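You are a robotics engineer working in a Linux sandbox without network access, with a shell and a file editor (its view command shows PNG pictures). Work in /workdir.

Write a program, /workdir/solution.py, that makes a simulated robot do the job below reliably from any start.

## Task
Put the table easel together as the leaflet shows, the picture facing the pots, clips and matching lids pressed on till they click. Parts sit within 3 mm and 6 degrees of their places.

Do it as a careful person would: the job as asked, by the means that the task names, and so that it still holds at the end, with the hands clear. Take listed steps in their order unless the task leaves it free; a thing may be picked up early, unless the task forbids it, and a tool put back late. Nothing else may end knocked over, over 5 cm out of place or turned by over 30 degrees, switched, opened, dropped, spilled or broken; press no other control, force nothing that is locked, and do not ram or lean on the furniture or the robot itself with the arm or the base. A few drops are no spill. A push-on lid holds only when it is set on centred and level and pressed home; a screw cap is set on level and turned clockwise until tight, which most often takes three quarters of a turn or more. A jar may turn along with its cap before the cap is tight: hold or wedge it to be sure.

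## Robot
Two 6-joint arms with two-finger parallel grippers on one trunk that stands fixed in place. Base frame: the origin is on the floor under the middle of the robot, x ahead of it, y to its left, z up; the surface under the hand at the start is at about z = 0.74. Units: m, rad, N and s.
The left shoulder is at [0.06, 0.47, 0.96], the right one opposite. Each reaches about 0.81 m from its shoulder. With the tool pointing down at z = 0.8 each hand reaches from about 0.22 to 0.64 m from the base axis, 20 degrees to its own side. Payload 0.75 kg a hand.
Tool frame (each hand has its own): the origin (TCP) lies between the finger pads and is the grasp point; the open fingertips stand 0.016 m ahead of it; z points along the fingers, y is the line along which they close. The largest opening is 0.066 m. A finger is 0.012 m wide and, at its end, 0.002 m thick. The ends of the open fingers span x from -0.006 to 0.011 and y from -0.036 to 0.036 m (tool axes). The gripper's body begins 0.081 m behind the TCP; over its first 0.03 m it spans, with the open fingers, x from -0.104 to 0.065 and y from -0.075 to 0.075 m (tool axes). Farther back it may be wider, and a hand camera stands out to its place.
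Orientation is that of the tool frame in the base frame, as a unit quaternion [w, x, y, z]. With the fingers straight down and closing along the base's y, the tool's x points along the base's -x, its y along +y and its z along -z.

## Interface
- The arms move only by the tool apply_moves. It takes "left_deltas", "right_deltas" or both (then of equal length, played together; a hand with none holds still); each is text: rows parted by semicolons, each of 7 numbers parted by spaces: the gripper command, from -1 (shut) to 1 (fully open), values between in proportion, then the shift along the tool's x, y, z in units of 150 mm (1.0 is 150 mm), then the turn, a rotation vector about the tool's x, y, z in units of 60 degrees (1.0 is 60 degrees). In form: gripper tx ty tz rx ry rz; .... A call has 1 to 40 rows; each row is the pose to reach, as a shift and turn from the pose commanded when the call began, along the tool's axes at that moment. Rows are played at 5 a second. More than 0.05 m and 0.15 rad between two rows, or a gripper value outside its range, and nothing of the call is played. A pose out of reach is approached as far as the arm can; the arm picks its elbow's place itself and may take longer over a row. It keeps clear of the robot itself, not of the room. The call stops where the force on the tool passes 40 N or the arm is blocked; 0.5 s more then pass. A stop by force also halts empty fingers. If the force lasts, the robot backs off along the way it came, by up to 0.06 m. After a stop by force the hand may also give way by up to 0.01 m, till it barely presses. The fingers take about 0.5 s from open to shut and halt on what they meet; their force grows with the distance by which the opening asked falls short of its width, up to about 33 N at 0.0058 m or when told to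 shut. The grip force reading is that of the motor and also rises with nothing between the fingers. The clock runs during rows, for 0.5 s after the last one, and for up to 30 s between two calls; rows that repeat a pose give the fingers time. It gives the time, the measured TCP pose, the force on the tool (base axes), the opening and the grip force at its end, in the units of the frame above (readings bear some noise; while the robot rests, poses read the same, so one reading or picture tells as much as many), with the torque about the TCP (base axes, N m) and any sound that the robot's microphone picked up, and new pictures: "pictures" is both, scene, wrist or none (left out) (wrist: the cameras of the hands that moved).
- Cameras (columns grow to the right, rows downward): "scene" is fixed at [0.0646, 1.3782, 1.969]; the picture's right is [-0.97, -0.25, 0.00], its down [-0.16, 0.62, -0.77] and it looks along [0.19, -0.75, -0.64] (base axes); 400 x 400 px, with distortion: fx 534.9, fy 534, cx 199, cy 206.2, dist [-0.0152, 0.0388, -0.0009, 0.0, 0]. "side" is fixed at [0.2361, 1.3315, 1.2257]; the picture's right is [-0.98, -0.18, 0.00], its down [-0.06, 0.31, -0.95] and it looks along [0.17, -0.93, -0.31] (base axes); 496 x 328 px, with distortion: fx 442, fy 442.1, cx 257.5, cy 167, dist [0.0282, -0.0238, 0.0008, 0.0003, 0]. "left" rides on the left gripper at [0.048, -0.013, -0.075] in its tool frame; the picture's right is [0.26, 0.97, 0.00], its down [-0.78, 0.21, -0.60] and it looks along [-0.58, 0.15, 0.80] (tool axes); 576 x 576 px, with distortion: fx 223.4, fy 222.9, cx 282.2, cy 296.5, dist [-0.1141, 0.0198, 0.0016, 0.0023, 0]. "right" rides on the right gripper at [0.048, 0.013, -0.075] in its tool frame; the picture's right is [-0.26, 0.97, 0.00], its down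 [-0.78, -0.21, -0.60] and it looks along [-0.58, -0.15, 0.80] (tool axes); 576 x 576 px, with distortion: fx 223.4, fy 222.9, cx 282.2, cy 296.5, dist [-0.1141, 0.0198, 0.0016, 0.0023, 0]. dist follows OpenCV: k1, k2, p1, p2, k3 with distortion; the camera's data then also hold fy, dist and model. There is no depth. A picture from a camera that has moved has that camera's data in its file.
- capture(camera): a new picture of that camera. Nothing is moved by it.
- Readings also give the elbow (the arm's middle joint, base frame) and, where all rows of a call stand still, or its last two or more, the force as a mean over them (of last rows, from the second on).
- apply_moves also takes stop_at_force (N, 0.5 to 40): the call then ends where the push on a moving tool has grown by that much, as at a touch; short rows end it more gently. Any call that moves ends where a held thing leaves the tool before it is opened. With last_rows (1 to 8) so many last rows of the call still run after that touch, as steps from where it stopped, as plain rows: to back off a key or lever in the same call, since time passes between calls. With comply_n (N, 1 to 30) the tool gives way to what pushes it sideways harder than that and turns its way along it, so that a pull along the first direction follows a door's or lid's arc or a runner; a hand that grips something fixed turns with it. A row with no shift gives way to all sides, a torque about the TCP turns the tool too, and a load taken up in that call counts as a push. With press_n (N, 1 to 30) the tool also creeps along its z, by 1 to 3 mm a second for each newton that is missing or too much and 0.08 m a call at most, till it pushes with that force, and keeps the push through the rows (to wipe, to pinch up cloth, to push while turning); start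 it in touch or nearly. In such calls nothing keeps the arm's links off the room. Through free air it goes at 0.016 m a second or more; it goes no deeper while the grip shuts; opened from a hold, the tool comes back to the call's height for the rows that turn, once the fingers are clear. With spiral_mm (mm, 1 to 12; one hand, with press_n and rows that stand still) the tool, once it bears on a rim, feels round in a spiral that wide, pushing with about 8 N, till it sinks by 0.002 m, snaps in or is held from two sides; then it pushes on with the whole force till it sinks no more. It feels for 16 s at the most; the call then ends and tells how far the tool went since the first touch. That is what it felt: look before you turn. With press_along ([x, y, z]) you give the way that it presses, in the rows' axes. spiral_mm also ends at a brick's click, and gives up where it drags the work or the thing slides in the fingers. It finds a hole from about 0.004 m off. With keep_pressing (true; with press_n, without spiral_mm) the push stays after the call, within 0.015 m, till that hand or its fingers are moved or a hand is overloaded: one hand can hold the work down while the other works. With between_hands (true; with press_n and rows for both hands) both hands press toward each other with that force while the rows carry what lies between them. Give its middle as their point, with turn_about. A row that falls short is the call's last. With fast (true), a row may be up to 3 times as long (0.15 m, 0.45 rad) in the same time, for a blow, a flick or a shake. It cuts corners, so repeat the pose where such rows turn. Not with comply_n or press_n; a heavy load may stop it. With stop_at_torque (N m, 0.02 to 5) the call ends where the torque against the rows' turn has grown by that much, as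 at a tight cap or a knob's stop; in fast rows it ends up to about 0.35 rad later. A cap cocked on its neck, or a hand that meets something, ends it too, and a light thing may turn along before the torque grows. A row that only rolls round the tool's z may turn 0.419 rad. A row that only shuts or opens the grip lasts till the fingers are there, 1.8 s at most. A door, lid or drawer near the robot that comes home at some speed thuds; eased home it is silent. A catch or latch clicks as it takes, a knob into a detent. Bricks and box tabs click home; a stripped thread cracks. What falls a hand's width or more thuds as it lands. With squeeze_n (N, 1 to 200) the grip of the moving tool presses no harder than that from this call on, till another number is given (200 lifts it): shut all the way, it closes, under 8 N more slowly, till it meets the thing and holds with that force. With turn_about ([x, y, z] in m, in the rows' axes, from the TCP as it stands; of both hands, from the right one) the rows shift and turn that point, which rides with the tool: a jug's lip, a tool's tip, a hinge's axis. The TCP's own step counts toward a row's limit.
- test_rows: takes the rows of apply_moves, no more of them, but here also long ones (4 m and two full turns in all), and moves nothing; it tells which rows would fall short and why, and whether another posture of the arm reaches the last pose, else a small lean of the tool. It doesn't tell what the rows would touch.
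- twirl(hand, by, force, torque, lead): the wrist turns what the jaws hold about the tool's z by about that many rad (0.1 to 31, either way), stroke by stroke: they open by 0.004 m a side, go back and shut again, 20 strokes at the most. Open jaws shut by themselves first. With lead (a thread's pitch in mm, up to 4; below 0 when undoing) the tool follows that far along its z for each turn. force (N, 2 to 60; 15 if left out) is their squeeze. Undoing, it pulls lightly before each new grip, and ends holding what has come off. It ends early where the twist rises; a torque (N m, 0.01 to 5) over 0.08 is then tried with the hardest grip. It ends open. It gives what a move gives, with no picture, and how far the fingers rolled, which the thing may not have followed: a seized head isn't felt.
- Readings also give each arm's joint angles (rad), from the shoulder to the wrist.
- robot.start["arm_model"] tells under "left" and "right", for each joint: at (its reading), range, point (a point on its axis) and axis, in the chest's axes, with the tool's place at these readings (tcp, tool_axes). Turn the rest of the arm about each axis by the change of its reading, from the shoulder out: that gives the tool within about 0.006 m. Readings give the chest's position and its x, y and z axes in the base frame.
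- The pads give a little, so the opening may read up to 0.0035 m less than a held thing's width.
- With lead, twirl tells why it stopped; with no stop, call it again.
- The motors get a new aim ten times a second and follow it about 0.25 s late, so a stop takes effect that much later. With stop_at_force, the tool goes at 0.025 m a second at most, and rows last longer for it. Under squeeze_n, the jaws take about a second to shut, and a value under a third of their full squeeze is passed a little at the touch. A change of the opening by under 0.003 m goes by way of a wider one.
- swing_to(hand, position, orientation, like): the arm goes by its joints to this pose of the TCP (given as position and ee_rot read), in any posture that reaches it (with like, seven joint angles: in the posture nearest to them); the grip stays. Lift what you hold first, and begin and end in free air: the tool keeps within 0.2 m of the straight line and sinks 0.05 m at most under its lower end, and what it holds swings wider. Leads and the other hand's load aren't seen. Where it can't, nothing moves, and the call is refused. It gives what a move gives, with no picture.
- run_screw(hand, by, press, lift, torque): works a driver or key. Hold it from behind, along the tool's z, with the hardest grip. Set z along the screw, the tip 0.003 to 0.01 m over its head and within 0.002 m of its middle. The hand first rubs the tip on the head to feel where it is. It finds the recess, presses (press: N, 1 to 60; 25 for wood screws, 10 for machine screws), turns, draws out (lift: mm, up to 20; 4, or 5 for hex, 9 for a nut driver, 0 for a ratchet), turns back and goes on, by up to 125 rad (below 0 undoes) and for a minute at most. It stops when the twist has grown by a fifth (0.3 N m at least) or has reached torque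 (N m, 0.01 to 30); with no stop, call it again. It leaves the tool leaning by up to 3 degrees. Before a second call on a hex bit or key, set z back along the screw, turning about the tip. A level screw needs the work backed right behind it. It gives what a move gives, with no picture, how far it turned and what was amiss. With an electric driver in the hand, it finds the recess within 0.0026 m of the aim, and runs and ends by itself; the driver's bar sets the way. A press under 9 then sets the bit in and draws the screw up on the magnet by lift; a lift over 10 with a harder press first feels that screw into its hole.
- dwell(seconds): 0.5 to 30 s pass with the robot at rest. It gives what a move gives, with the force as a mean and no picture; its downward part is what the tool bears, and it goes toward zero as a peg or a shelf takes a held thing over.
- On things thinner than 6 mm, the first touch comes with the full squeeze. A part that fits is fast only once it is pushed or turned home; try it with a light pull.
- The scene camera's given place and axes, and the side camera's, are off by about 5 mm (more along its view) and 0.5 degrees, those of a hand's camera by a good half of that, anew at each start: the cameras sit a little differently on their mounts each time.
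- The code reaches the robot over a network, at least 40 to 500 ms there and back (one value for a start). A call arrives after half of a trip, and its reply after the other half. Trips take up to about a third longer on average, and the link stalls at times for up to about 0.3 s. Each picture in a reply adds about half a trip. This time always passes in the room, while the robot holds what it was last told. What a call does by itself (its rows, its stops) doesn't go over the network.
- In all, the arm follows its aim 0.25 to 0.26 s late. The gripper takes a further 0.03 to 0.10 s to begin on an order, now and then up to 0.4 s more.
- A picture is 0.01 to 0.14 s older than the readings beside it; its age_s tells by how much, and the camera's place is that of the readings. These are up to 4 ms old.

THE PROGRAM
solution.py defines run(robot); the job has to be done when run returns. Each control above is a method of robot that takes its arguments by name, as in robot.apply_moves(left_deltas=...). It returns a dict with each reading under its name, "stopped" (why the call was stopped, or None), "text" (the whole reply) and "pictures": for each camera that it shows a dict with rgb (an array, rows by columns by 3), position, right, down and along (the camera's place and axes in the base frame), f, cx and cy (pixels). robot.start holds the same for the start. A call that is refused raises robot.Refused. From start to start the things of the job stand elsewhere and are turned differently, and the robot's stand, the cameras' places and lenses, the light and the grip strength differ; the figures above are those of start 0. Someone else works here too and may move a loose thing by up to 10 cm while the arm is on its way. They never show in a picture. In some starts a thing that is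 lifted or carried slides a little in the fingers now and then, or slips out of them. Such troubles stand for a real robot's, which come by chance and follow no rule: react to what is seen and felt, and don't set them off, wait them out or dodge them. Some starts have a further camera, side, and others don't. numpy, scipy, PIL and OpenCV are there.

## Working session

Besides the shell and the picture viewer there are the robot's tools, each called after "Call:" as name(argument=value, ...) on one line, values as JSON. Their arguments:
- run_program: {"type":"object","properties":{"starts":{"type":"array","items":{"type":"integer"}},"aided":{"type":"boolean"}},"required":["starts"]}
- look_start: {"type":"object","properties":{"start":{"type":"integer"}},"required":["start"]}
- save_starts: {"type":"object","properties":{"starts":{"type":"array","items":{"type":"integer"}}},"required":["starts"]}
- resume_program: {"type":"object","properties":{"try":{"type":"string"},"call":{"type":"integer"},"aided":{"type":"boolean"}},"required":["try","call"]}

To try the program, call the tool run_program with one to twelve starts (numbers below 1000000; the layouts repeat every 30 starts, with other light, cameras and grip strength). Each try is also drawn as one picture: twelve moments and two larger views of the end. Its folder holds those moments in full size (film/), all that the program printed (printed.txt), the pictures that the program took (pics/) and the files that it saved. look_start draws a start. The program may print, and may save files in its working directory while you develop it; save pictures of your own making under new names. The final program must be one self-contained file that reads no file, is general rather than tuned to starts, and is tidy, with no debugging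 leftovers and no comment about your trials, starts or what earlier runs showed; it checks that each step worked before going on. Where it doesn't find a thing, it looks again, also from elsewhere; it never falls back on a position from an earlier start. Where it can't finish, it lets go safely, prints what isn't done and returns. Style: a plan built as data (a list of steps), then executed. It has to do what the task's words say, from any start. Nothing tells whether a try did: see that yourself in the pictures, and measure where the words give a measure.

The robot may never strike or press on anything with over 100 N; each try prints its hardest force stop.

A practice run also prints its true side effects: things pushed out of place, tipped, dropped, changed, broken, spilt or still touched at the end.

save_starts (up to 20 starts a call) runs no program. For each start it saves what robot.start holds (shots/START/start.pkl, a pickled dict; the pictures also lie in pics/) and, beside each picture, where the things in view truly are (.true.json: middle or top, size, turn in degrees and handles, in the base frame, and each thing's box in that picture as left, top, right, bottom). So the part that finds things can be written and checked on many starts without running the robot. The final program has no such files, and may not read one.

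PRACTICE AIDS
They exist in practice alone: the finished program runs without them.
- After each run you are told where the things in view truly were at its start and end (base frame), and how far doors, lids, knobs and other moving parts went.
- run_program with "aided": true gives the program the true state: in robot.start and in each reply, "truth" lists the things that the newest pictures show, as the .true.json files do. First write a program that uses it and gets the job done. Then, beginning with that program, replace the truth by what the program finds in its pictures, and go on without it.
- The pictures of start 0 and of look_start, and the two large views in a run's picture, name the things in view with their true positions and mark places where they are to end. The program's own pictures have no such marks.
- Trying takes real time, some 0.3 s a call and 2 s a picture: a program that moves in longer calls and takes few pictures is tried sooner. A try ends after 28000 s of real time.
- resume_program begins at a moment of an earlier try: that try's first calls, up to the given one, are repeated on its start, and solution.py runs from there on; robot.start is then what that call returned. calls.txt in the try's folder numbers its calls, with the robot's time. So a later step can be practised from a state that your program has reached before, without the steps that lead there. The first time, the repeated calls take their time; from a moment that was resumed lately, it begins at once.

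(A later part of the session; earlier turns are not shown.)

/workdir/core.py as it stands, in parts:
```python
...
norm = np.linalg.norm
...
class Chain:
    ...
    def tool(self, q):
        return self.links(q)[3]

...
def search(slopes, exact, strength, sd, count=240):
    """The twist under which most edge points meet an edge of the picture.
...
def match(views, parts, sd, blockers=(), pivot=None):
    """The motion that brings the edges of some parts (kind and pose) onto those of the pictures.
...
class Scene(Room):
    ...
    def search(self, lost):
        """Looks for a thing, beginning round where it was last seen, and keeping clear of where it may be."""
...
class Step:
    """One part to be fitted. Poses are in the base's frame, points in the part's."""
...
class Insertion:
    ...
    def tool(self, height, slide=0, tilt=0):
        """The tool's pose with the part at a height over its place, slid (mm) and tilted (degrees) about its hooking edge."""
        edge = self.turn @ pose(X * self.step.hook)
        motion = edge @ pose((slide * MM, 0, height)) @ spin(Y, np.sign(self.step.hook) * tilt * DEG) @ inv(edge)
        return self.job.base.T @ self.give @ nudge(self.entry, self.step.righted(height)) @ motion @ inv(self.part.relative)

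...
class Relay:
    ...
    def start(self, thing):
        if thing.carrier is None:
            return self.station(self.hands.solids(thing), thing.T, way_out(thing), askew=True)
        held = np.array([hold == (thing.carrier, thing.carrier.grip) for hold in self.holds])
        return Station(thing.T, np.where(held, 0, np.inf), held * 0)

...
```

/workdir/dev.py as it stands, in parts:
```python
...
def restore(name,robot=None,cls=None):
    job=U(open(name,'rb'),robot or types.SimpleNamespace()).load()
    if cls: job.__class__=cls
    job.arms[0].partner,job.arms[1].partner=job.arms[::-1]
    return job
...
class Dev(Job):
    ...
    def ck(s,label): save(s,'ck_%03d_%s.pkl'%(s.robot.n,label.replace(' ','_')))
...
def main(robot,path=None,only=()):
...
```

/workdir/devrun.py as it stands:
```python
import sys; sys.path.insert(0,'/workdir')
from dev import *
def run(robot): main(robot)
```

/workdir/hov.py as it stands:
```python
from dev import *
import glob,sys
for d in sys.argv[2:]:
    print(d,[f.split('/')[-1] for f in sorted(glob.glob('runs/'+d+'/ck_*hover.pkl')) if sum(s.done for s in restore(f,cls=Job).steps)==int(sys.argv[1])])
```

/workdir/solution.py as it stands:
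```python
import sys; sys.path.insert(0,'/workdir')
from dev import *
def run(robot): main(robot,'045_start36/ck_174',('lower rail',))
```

Call:
resume_program(try="045_start36", call=174)

```text
start 36: the program ran to its end; ended at 391 s after 20 calls; force stops 0; side effects: none; picture: runs/046_start36/film.png
truly, at the start (base frame, m): easel base middle [0.525, -0.004, 0.75], turned -180.0 degrees; green easel side middle [0.48, -0.225, 0.833], turned -114.0 degrees; green easel side middle [0.451, -0.289, 0.833], turned -114.0 degrees; orange cross rail middle [0.556, 0.264, 0.771], turned -107.0 degrees; orange cross rail middle [0.329, 0.301, 0.757], turned -83.0 degrees; picture board middle [0.605, 0.249, 0.828], turned -107.0 degrees; yellow paint pot middle [0.457, -0.533, 0.762], turned -121.0 degrees; red paint pot middle [0.628, -0.206, 0.762], turned -25.0 degrees; brown paint pot middle [0.651, -0.271, 0.762], turned 1.0 degrees; black picture clip middle [0.432, 0.239, 0.755], turned -61.0 degrees; black picture clip middle [0.316, 0.097, 0.755], turned 106.0 degrees; yellow pot lid middle [0.341, -0.328, 0.746], turned -168.0 degrees; red pot lid middle [0.325, -0.415, 0.746], turned 141.0 degrees; brown pot lid middle [0.325, -0.106, 0.746], turned 35.0 degrees; slotted block middle [0.476, -0.261, 0.755], turned -114.0 degrees; slotted rest middle [0.556, 0.264, 0.753], turned -107.0 degrees
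truly, at the end (base frame, m): easel base middle [0.411, 0.028, 0.75], turned -58.0 degrees; green easel side middle [0.388, 0.119, 0.823], turned -58.0 degrees; green easel side middle [0.483, -0.033, 0.823], turned -58.0 degrees; orange cross rail middle [0.4, 0.021, 0.779], turned -58.0 degrees; orange cross rail middle [0.461, 0.059, 0.895], turned 122.0 degrees; picture board middle [0.605, 0.249, 0.828], turned -107.0 degrees; yellow paint pot middle [0.457, -0.533, 0.762], turned -121.0 degrees; red paint pot middle [0.628, -0.206, 0.762], turned -25.0 degrees; brown paint pot middle [0.651, -0.271, 0.762], turned 1.0 degrees; black picture clip middle [0.432, 0.239, 0.755], turned -61.0 degrees; black picture clip middle [0.283, 0.173, 0.755], turned -90.0 degrees; yellow pot lid middle [0.341, -0.328, 0.746], turned -168.0 degrees; red pot lid middle [0.325, -0.415, 0.746], turned 141.0 degrees; brown pot lid middle [0.325, -0.106, 0.746], turned 35.0 degrees; slotted block middle [0.476, -0.261, 0.755], turned -114.0 degrees; slotted rest middle [0.555, 0.264, 0.753], turned -107.0 degrees
END not done: ['picture', 'left clip', 'right clip', 'yellow pot', 'red pot', 'brown pot', 'yellow lid', 'red lid', 'brown lid'] cpu 5
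```

```bash
cd /workdir; cat >> dev.py <<'E'
def auto(robot,paths,only=()):
    import glob
    def gap(p):
        j=restore(glob.glob('/workdir/runs/'+p+'*')[0],cls=Job)
        return sum(norm(a.tool(a.q)[:3,3]-robot.start[a.name+'_position']) for a in j.arms)
    main(robot,min(paths,key=gap),only)
E
cat > mka.sh <<'E'
#!/bin/bash
# mka.sh "only1,only2" ck...
o=$1; shift; p=""; for x in "$@"; do p="$p'$x',"; done
printf "import sys; sys.path.insert(0,'/workdir')\nfrom dev import *\ndef run(robot): auto(robot,[$p],[x for x in '$o'.split(',') if x])\n" > /workdir/solution.py
E
chmod +x mka.sh; ./mka.sh "lower rail" 045_start57/ck_191 045_start58/ck_159 045_start45/ck_148 045_start59/ck_148 044_start12/ck_193; cut -c1-150 runs/046_start36/log.txt
```

```text
lower rail
  leg rail [0.4  0.02 0.8 ] left [ 0.  0. 20.] lean 0 variant 0 [0.4  0.02 0.76] True None
    look   [[-4.1, -0.5, 34.8], [-4.1, 0.2, 33.3]] [-0.1  0.5  0.2] [ 16.7 -23.4  -3.9] [0.89 0.67 0.85 0.94]
    line   [[-0.2, 0.7, 31.8], [-0.2, 1.0, 32.3]] [-0.2 -0.2  0.1] [ 10.8 -17.8  -5.7] []
    close  [[-1.5, 0.6, 30.9], [-1.5, 0.9, 30.1]] [-0.   0.3  0.1] [ 11.4 -18.   -1.9] []
    close  [[1.6, -0.3, 18.6], [1.6, -0.3, 20.2]] [ 1.2 -0.5  0. ] [-12.   16.    0.9] []
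    in     [[0.9, -0.1, 10.1], [0.9, -0.5, 10.5]] [ 2.6 -0.1 -0.1] [ 2.5 -4.2  3.7] []
    look   [[2.0, -0.1, 8.8], [2.0, -0.0, 9.6]] [ 2.9 -0.2  0. ] [ 2.5 -4.2  3.7] [0.88 0.68 0.85 0.92]
    down   [[0.4, 0.7, -1.0], [0.4, 0.5, -1.3]] [ 2.7  0.1 -0.1] [  7.6 -11.9  10. ] []
    ease   [[-0.2, 0.6, -0.9], [-0.2, 0.4, -1.2]] [ 2.7  0.1 -0.1] [-14.2  19.8   1.5] []
    left [-0.5  0.3 -0.3 -0.1 -0.1 -0.3] [-0.1  0.2 -0.   0.  -0.1 -0.5] [-0.3  0.6 -0.2  0.4 -0.1 -0. ] [np.float64(0.94)]
END not done: ['picture', 'left clip', 'right clip', 'yellow pot', 'red pot', 'brown pot', 'yellow lid', 'red lid', 'brown lid'] cpu 5
```

Call:
resume_program(try="045_start57", call=191)

```text
start 57: the program ran to its end; ended at 380 s after 21 calls; force stops 1, the hardest at 40 N; side effects: none; picture: runs/047_start57/film.png
truly, at the start (base frame, m): easel base middle [0.502, -0.017, 0.75], turned 170.0 degrees; green easel side middle [0.433, -0.312, 0.833], turned -121.0 degrees; green easel side middle [0.397, -0.372, 0.833], turned -121.0 degrees; orange cross rail middle [0.5, 0.244, 0.771], turned -97.0 degrees; orange cross rail middle [0.323, 0.016, 0.757], turned -96.0 degrees; picture board middle [0.551, 0.238, 0.828], turned -97.0 degrees; yellow paint pot middle [0.271, -0.319, 0.762], turned 13.0 degrees; red paint pot middle [0.636, -0.21, 0.762], turned 99.0 degrees; brown paint pot middle [0.356, -0.19, 0.762], turned 103.0 degrees; black picture clip middle [0.282, 0.246, 0.755], turned 62.0 degrees; black picture clip middle [0.317, 0.339, 0.755], turned -48.0 degrees; yellow pot lid middle [0.268, -0.391, 0.746], turned -107.0 degrees; red pot lid middle [0.259, 0.042, 0.746], turned 92.0 degrees; brown pot lid middle [0.458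, -0.193, 0.746], turned -127.0 degrees; slotted rest middle [0.5, 0.244, 0.753], turned -97.0 degrees; slotted block middle [0.425, -0.348, 0.755], turned -121.0 degrees
truly, at the end (base frame, m): easel base middle [0.333, -0.009, 0.75], turned 100.0 degrees; green easel side middle [0.319, -0.103, 0.823], turned 99.0 degrees; green easel side middle [0.289, 0.075, 0.823], turned 100.0 degrees; orange cross rail middle [0.345, -0.008, 0.779], turned 100.0 degrees; orange cross rail middle [0.274, -0.019, 0.895], turned 100.0 degrees; picture board middle [0.547, 0.239, 0.828], turned -96.0 degrees; yellow paint pot middle [0.271, -0.319, 0.762], turned 13.0 degrees; red paint pot middle [0.636, -0.21, 0.762], turned 99.0 degrees; brown paint pot middle [0.356, -0.19, 0.762], turned 103.0 degrees; black picture clip middle [0.282, 0.246, 0.755], turned 62.0 degrees; black picture clip middle [0.317, 0.339, 0.755], turned -48.0 degrees; yellow pot lid middle [0.268, -0.391, 0.746], turned -107.0 degrees; red pot lid middle [0.251, 0.517, 0.746], turned 166.0 degrees; brown pot lid middle [0.458, -0.193, 0.746], turned -127.0 degrees; slotted block middle [0.425, -0.348, 0.755], turned -121.0 degrees; slotted rest middle [0.495, 0.245, 0.753], turned -96.0 degrees
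END not done: ['picture', 'left clip', 'right clip', 'yellow pot', 'red pot', 'brown pot', 'yellow lid', 'red lid', 'brown lid'] cpu 5
```

Call:
resume_program(try="045_start58", call=159)

```text
start 58: the program ran to its end; ended at 328 s after 21 calls; force stops 0; side effects: none; picture: runs/048_start58/film.png
truly, at the start (base frame, m): easel base middle [0.411, -0.05, 0.75], turned -97.0 degrees; green easel side middle [0.427, -0.26, 0.833], turned -81.0 degrees; green easel side middle [0.438, -0.329, 0.833], turned -81.0 degrees; orange cross rail middle [0.309, 0.326, 0.764], turned -5.0 degrees; orange cross rail middle [0.545, 0.36, 0.757], turned 102.0 degrees; picture board middle [0.49, 0.308, 0.828], turned -92.0 degrees; yellow paint pot middle [0.247, -0.381, 0.762], turned -55.0 degrees; red paint pot middle [0.222, -0.1, 0.762], turned -165.0 degrees; brown paint pot middle [0.212, -0.263, 0.762], turned -119.0 degrees; black picture clip middle [0.322, 0.179, 0.755], turned -65.0 degrees; black picture clip middle [0.573, 0.167, 0.755], turned -145.0 degrees; yellow pot lid middle [0.231, 0.052, 0.746], turned -41.0 degrees; red pot lid middle [0.225, -0.183, 0.746], turned -66.0 degrees; brown pot lid middle [0.313, -0.42, 0.746], turned 95.0 degrees; slotted block middle [0.443, -0.292, 0.755], turned -81.0 degrees; slotted rest middle [0.438, 0.31, 0.753], turned -92.0 degrees
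truly, at the end (base frame, m): easel base middle [0.413, 0.026, 0.75], turned -59.0 degrees; green easel side middle [0.392, 0.118, 0.823], turned -59.0 degrees; green easel side middle [0.483, -0.037, 0.823], turned -59.0 degrees; orange cross rail middle [0.464, 0.056, 0.895], turned 120.0 degrees; orange cross rail middle [0.401, 0.018, 0.779], turned -59.0 degrees; picture board middle [0.49, 0.308, 0.828], turned -92.0 degrees; yellow paint pot middle [0.247, -0.381, 0.762], turned -55.0 degrees; red paint pot middle [0.222, -0.1, 0.762], turned -165.0 degrees; brown paint pot middle [0.212, -0.263, 0.762], turned -119.0 degrees; black picture clip middle [0.322, 0.179, 0.755], turned -65.0 degrees; black picture clip middle [0.573, 0.167, 0.755], turned -145.0 degrees; yellow pot lid middle [0.231, 0.052, 0.746], turned -41.0 degrees; red pot lid middle [0.225, -0.183, 0.746], turned -66.0 degrees; brown pot lid middle [0.313, -0.42, 0.746], turned 95.0 degrees; slotted rest middle [0.438, 0.31, 0.753], turned -92.0 degrees; slotted block middle [0.443, -0.292, 0.755], turned -81.0 degrees
END not done: ['picture', 'left clip', 'right clip', 'yellow pot', 'red pot', 'brown pot', 'yellow lid', 'red lid', 'brown lid'] cpu 5
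```

Call:
resume_program(try="045_start45", call=148)

```text
start 45: the program ran to its end; ended at 278 s after 20 calls; force stops 0; side effects: none; picture: runs/049_start45/film.png
truly, at the start (base frame, m): easel base middle [0.443, -0.1, 0.75], turned -90.0 degrees; green easel side middle [0.544, -0.369, 0.833], turned -110.0 degrees; green easel side middle [0.52, -0.435, 0.833], turned -110.0 degrees; orange cross rail middle [0.537, 0.221, 0.771], turned -63.0 degrees; orange cross rail middle [0.369, 0.321, 0.757], turned -105.0 degrees; picture board middle [0.584, 0.244, 0.828], turned -63.0 degrees; yellow paint pot middle [0.302, -0.441, 0.762], turned 55.0 degrees; red paint pot middle [0.401, -0.276, 0.762], turned 154.0 degrees; brown paint pot middle [0.272, -0.111, 0.762], turned 177.0 degrees; black picture clip middle [0.292, -0.006, 0.755], turned -71.0 degrees; black picture clip middle [0.244, 0.079, 0.755], turned -2.0 degrees; yellow pot lid middle [0.59, -0.208, 0.746], turned -165.0 degrees; red pot lid middle [0.424, -0.355, 0.746], turned 170.0 degrees; brown pot lid middle [0.319, -0.33, 0.746], turned -54.0 degrees; slotted block middle [0.543, -0.406, 0.755], turned -110.0 degrees; slotted rest middle [0.537, 0.221, 0.753], turned -63.0 degrees
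truly, at the end (base frame, m): easel base middle [0.445, -0.067, 0.75], turned -83.0 degrees; green easel side middle [0.463, 0.026, 0.823], turned -82.0 degrees; green easel side middle [0.486, -0.152, 0.823], turned -82.0 degrees; orange cross rail middle [0.433, -0.069, 0.779], turned -83.0 degrees; orange cross rail middle [0.505, -0.059, 0.895], turned -83.0 degrees; picture board middle [0.585, 0.245, 0.828], turned -64.0 degrees; yellow paint pot middle [0.302, -0.441, 0.762], turned 55.0 degrees; red paint pot middle [0.401, -0.276, 0.762], turned 154.0 degrees; brown paint pot middle [0.272, -0.111, 0.762], turned 177.0 degrees; black picture clip middle [0.292, -0.006, 0.755], turned -71.0 degrees; black picture clip middle [0.244, 0.079, 0.755], turned -2.0 degrees; yellow pot lid middle [0.59, -0.208, 0.746], turned -165.0 degrees; red pot lid middle [0.424, -0.355, 0.746], turned 170.0 degrees; brown pot lid middle [0.319, -0.33, 0.746], turned -54.0 degrees; slotted block middle [0.543, -0.406, 0.755], turned -110.0 degrees; slotted rest middle [0.538, 0.221, 0.753], turned -64.0 degrees
END not done: ['picture', 'left clip', 'right clip', 'yellow pot', 'red pot', 'brown pot', 'yellow lid', 'red lid', 'brown lid'] cpu 5
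```

Call:
resume_program(try="044_start12", call=193)

```text
start 12: the program ran to its end; ended at 384 s after 21 calls; force stops 0; side effects: none; picture: runs/050_start12/film.png
truly, at the start (base frame, m): easel base middle [0.515, -0.002, 0.75], turned 1.0 degrees; green easel side middle [0.395, -0.197, 0.833], turned -57.0 degrees; green easel side middle [0.433, -0.256, 0.833], turned -57.0 degrees; orange cross rail middle [0.469, 0.313, 0.771], turned -95.0 degrees; orange cross rail middle [0.316, 0.129, 0.757], turned 107.0 degrees; picture board middle [0.521, 0.308, 0.828], turned -95.0 degrees; yellow paint pot middle [0.477, -0.372, 0.762], turned -55.0 degrees; red paint pot middle [0.603, -0.22, 0.762], turned -134.0 degrees; brown paint pot middle [0.281, -0.274, 0.762], turned -153.0 degrees; black picture clip middle [0.315, 0.468, 0.755], turned -114.0 degrees; black picture clip middle [0.614, 0.345, 0.755], turned 90.0 degrees; yellow pot lid middle [0.279, -0.164, 0.746], turned 139.0 degrees; red pot lid middle [0.291, -0.056, 0.746], turned 50.0 degrees; brown pot lid middle [0.374, -0.373, 0.746], turned -154.0 degrees; slotted rest middle [0.469, 0.313, 0.753], turned -95.0 degrees; slotted block middle [0.424, -0.22, 0.755], turned -57.0 degrees
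truly, at the end (base frame, m): easel base middle [0.366, 0.034, 0.75], turned -37.0 degrees; green easel side middle [0.312, 0.111, 0.823], turned -37.0 degrees; green easel side middle [0.455, 0.002, 0.823], turned -37.0 degrees; orange cross rail middle [0.359, 0.023, 0.779], turned 143.0 degrees; orange cross rail middle [0.402, 0.081, 0.895], turned 143.0 degrees; picture board middle [0.52, 0.308, 0.828], turned -95.0 degrees; yellow paint pot middle [0.477, -0.372, 0.762], turned -55.0 degrees; red paint pot middle [0.603, -0.22, 0.762], turned -134.0 degrees; brown paint pot middle [0.281, -0.274, 0.762], turned -153.0 degrees; black picture clip middle [0.315, 0.468, 0.755], turned -114.0 degrees; black picture clip middle [0.614, 0.345, 0.755], turned 90.0 degrees; yellow pot lid middle [0.279, -0.164, 0.746], turned 139.0 degrees; red pot lid middle [0.476, -0.519, 0.746], turned -2.0 degrees; brown pot lid middle [0.374, -0.373, 0.746], turned -154.0 degrees; slotted rest middle [0.468, 0.313, 0.753], turned -95.0 degrees; slotted block middle [0.423, -0.221, 0.755], turned -57.0 degrees
END not done: ['picture', 'left clip', 'right clip', 'yellow pot', 'red pot', 'brown pot', 'yellow lid', 'red lid', 'brown lid'] cpu 4
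```

```bash
cd /workdir; for d in runs/04[7-9]* runs/050*; do echo == $d; grep -v "line \|leg" $d/log.txt | cut -c1-130; done
```

```text
== runs/047_start57
lower rail
    look   [[-1.9, -0.2, 35.5], [-1.9, -1.0, 37.3]] [ 0.2 -0.6 -0.3] [ 14.7 -20.3  -4.5] [0.9  0.86 0.79 0.92]
    close  [[1.4, -0.6, 29.7], [1.4, -0.5, 30.1]] [ 0.3 -0.1  0. ] [-7.1  9.5  3.3] []
    close  [[0.8, 0.6, 26.7], [0.8, 0.1, 26.8]] [ 1.  -0.  -0.2] [ 13.3 -16.6  -2.9] []
    in     [[-1.0, -0.8, 9.1], [-1.0, 0.2, 9.2]] [ 2.7 -0.   0.3] [ 2.3 -3.1  5. ] []
    look   [[-0.2, -1.0, 8.8], [-0.2, -0.3, 9.0]] [ 2.6 -0.1  0.2] [ 2.3 -3.1  5. ] [0.89 0.88 0.77 0.92]
    down   [[-0.8, 0.6, -1.4], [-0.8, 0.5, -1.4]] [ 2.7  0.  -0. ] [ 5.7 -5.5 10.4] []
    ease   [[-0.7, 0.5, -1.4], [-0.7, 0.5, -1.5]] [ 2.7  0.  -0. ] [-4.8  9.5  6.9] []
    left [ 0.   0.6  0.2  0.2 -0.2 -0.1] [ 0.2  0.3 -0.1  0.   0.1  0. ] [-0.4  0.9  0.1  0.2 -0.1 -0.1] [np.float64(0.94)]
END not done: ['picture', 'left clip', 'right clip', 'yellow pot', 'red pot', 'brown pot', 'yellow lid', 'red lid', 'brown lid'] c
== runs/048_start58
lower rail
    look   [[-0.7, -0.0, 35.3], [-0.7, -0.3, 37.7]] [ 0.1 -0.8 -0.1] [ 10.3 -16.2  -6. ] [0.89 0.75 0.85 0.88]
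    close  [[-1.1, -0.6, 28.5], [-1.1, -1.1, 28.2]] [-0.1  0.1 -0.2] [ 3.8 -4.2  4.4] []
    close  [[-0.7, -0.4, 25.3], [-0.7, 0.5, 24.8]] [-0.9  0.2  0.3] [-15.5  20.8   0.7] []
    in     [[-1.6, 0.1, 9.0], [-1.7, 0.1, 7.5]] [-2.6  0.5  0. ] [-13.3  18.8   2.6] []
    look   [[-1.6, -0.2, 8.7], [-1.6, -0.2, 6.5]] [-2.8  0.7  0. ] [-13.3  18.8   2.6] [0.9  0.69 0.82 0.92]
    down   [[0.8, -0.2, -1.5], [0.8, 0.4, -1.3]] [-2.7 -0.1  0.2] [ 1.7 -2.3  8.6] []
    ease   [[1.0, -0.1, -1.5], [1.0, 0.4, -1.3]] [-2.7 -0.1  0.2] [-4.9  6.7  6.2] []
    left [ 0.3 -0.4 -1.3 -1.  -0.6  0.6] [ 0.2 -0.2 -0.4 -0.4  0.   0.9] [ 0.6  0.4 -0.3  0.2 -0.1 -0. ] [np.float64(0.94)]
END not done: ['picture', 'left clip', 'right clip', 'yellow pot', 'red pot', 'brown pot', 'yellow lid', 'red lid', 'brown lid'] c
== runs/049_start45
lower rail
    look   [[-0.7, 1.4, 40.9], [-0.7, 1.1, 42.1]] [-0.1 -0.4 -0.1] [-3.8  6.4 -5.2] [0.9  0.7  0.88 0.88]
    close  [[-0.8, -0.8, 27.8], [-0.8, 0.3, 26.8]] [-0.1  0.3  0.3] [-3.2  5.5  3. ] []
    close  [[1.1, 0.8, 25.0], [1.1, -0.2, 25.1]] [-0.7 -0.  -0.3] [-17.3  22.2  -0.1] []
    in     [[-2.2, -1.4, 7.8], [-2.2, -1.3, 6.4]] [-3.2  0.5  0. ] [-12.9  16.9   4.1] []
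    look   [[-0.5, -0.4, 8.3], [-0.5, -0.8, 6.3]] [-3.3  0.7 -0.1] [-12.9  16.9   4.1] [0.87 0.6  0.82 0.85]
    down   [[-0.8, -1.0, -1.1], [-0.8, -1.3, -0.9]] [-3.  -0.1 -0.1] [-12.2  15.2   7.3] []
    ease   [[0.2, -0.5, -1.0], [0.2, -0.6, -1.0]] [-3.  0. -0.] [-19.6  25.4   3.2] []
    left [-0.5  0.3 -1.3 -0.3  0.2  0.1] [ 0.3  0.6  0.2 -0.   0.   0.2] [ 0.7  0.7  0.3 -0.  -0.1  0. ] [np.float64(0.89)]
END not done: ['picture', 'left clip', 'right clip', 'yellow pot', 'red pot', 'brown pot', 'yellow lid', 'red lid', 'brown lid'] c
== runs/050_start12
lower rail
    look   [[0.4, 0.3, 36.4], [0.4, 0.2, 39.7]] [ 0.2 -1.1 -0. ] [ 0.7 -1.3 -6.8] [0.92 0.81 0.87 0.93]
    close  [[0.1, -1.2, 30.0], [0.1, -0.6, 30.5]] [-0.2 -0.2  0.2] [-8.  13.4  2.8] []
    close  [[-0.4, 0.7, 26.6], [-0.4, 0.3, 26.3]] [-0.8  0.1 -0.1] [ 4.2 -6.9  2.4] []
    in     [[-0.2, 0.3, 10.3], [-0.2, -0.6, 10.0]] [-2.5  0.1 -0.3] [ 1.5 -2.9  4.5] []
    look   [[0.4, 0.4, 10.0], [0.4, -0.3, 9.9]] [-2.6  0.1 -0.2] [ 1.5 -2.9  4.5] [0.91 0.71 0.78 0.92]
    down   [[-0.4, -0.0, -0.6], [-0.4, -0.1, -0.7]] [-2.7  0.1 -0. ] [-9.9 15.6  8.5] []
    ease   [[0.7, -0.6, -0.8], [0.7, -0.3, -0.6]] [-2.7 -0.1  0.1] [ 1.8 -2.3  9.1] []
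    left [ 0.2 -0.3 -0.1 -0.6 -0.2  0.6] [ 0.2  0.5  0.2  0.  -0.   0.6] [ 1.   0.4  0.1  0.3 -0.1  0.1] [np.float64(0.96)]
END not done: ['picture', 'left clip', 'right clip', 'yellow pot', 'red pot', 'brown pot', 'yellow lid', 'red lid', 'brown lid'] c
```

```bash
cd /workdir; cat > near.py <<'E'
import glob,sys,re
names=['left side','right side','top rail','lower rail','picture','left clip','right clip']
for d in sorted(sum([glob.glob('runs/%s*'%a) for a in sys.argv[1:]],[])):
    cur='base'; R={}; order=[]; ex=[]
    for l in open(d+'/log.txt'):
        s=l.strip()
        if s in names or re.fullmatch(r'\w+ (pot|lid)',s): cur=s
        r=R.setdefault(cur,dict(i=0,p=0,legs=0,v=0))
        if s.startswith('in '): r['i']+=1
        if s.startswith('leg '): r['legs']+=1
        if s.startswith('left ['): r['v']+=1
        m=re.match(r'push(\d+)',s)
        if m: r['p']=max(r['p'],int(m.group(1)))
        if 'thud' in s or 'resync' in s or re.search('stopped: [^N]',s) or re.match('the |no ',l): ex.append(cur+': '+s[:70])
    print(d[5:],'; '.join('%s%s%s%s%s'%(k,' in%d'%r['i']*(r['i']>1),' p%d'%r['p']*(r['p']>15),' legs%d'%r['legs']*(r['legs']>2),' v%d'%r['v']*(r['v']>1)) for k,r in R.items() if r['i']>1 or r['p']>15 or r['legs']>2 or r['v']>1))
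    for e in ex[:4]: print('       ',e)
E
python3 near.py 044 045; sed -n 1,25p runs/045_start57/log.txt | cut -c1-200; sed -n 56,66p runs/045_start57/calls.txt
```

```text
044_start11 
044_start12 lower rail in3
        base: the base is not in its place
044_start13 top rail in2
044_start14 base legs3
        top rail: #159 apply_moves stopped: stopped in row 13 (left hand): the held thin
        top rail: the left arm was held up: stopped in row 13 (left hand): the held thin
        top rail: the rail has slipped out
        lower rail: no hand can bring the rail there
044_start15 
        brown lid: no hand reaches the top of the picture
        brown lid: no hand reaches the top of the picture
044_start17 right side in2; yellow lid in2
044_start19 yellow pot in2
044_start20 left side in5
        left side: the left side does not go in
        left clip: the clip is not in its place
044_start22 top rail in2
044_start24 brown pot in2
045_start31 right side in2
045_start32 right clip legs3; yellow pot v2; red pot in2
045_start36 lower rail in10 legs8 v5; picture legs3 v3
        lower rail: the lower rail does not go in
        lower rail: the lower rail does not go in
        lower rail: the lower rail is not quite in its place
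        picture: the picture is not quite in its place
045_start38 
045_start44 base legs3
        right clip: no hand can bring the clip there
        right clip: no hand can bring the clip there
045_start45 lower rail in6 legs4
        lower rail: the lower rail does not go in
045_start49 
045_start57 lower rail in10 legs7 v5; picture legs7 v3
        base: #62 apply_moves stopped: stopped in row 1 (left hand): the force on th
        lower rail: the lower rail does not go in
        lower rail: the lower rail does not go in
        lower rail: the lower rail is not quite in its place
045_start58 top rail in2; lower rail in5 legs4 v2; picture legs5
        lower rail: the lower rail does not go in
        lower rail: #202 apply_moves stopped: None ['heard: thud']
        picture: the picture is not in its place
        picture: the picture is nowhere to be seen
045_start59 lower rail in2
  base [ 0.5  -0.02] 170 -> [ 0.34 -0.02] 100 ['rail', 'red lid']
  leg rail [0.32 0.01 0.74] right [ 0.  0. 20.] lean 0 variant 0 [ 0.52 -0.47  0.74] True None
  #36 confirm rail True [  1.6  -1.6  -0.2 |  1.2  -2.9   0.1]
  #38 confirm rail True [  0.2   0.3  -0.5 | -0.1   0.0   0.1]
  width 0.0078
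  #49 confirm rail True [ -0.8  -1.4  -2.0 | -1.7   0.3   0.1]
  leg red lid [0.26 0.04 0.74] left [0. 0. 8.] lean 0 variant 8 [0.25 0.52 0.74] True None
  #51 confirm red lid True [  0.5  -1.0  -0.1 |  0.0  -0.2  -0.0]
  #53 confirm red lid True [  0.2   0.3   0.5 |  0.3   0.1  -0.0]
  width 0.0426
   #62 apply_moves stopped: stopped in row 1 (left hand): the force on the tool passed its limit at 40 N (the readings are from after the stop); the commanded pose is now the measured one []
  #64 confirm red lid True [  1.0   1.0  -0.1 | -0.0  -0.2   0.0]
  slide left True 18 of 19
  #69 confirm base True [  0.3  -0.8  -0.1 |  0.1  -0.1  -0.0]
  #71 confirm base True [ -0.4  -0.1   0.1 | -0.0   0.1   0.0]
  width 0.0331
  base [ 0.35 -0.01] 108 -> [ 0.33 -0.01] 98 []
  slide left True 3 of 3
  #79 confirm base True [  1.1   0.7   0.5 | -0.1   0.2  -0.0]
  #81 confirm base True [  0.1  -0.1   0.1 |  0.0  -0.1   0.0]
  width 0.0331
  base [ 0.34 -0.01] 100 -> [ 0.34 -0.01] 100 []
left side
  leg side [ 0.43 -0.31  0.76] right [ 0. 13. 50.] lean 30 variant 0 [ 0.32 -0.11  0.75] True None
  #89 confirm side True [ -0.9   0.3  -0.5 |  0.3   0.2   0.1]
56 118.2 s apply_moves
57 122.4 s apply_moves
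58 122.4 s capture
59 123.5 s apply_moves
60 124.6 s apply_moves
61 126.0 s apply_moves
62 126.8 s apply_moves
63 128.3 s apply_moves
64 128.4 s capture
65 129.9 s swing_to
66 133.5 s apply_moves
```

```bash
cd /workdir; cp devrun.py solution.py
```

```text
(no output)
```

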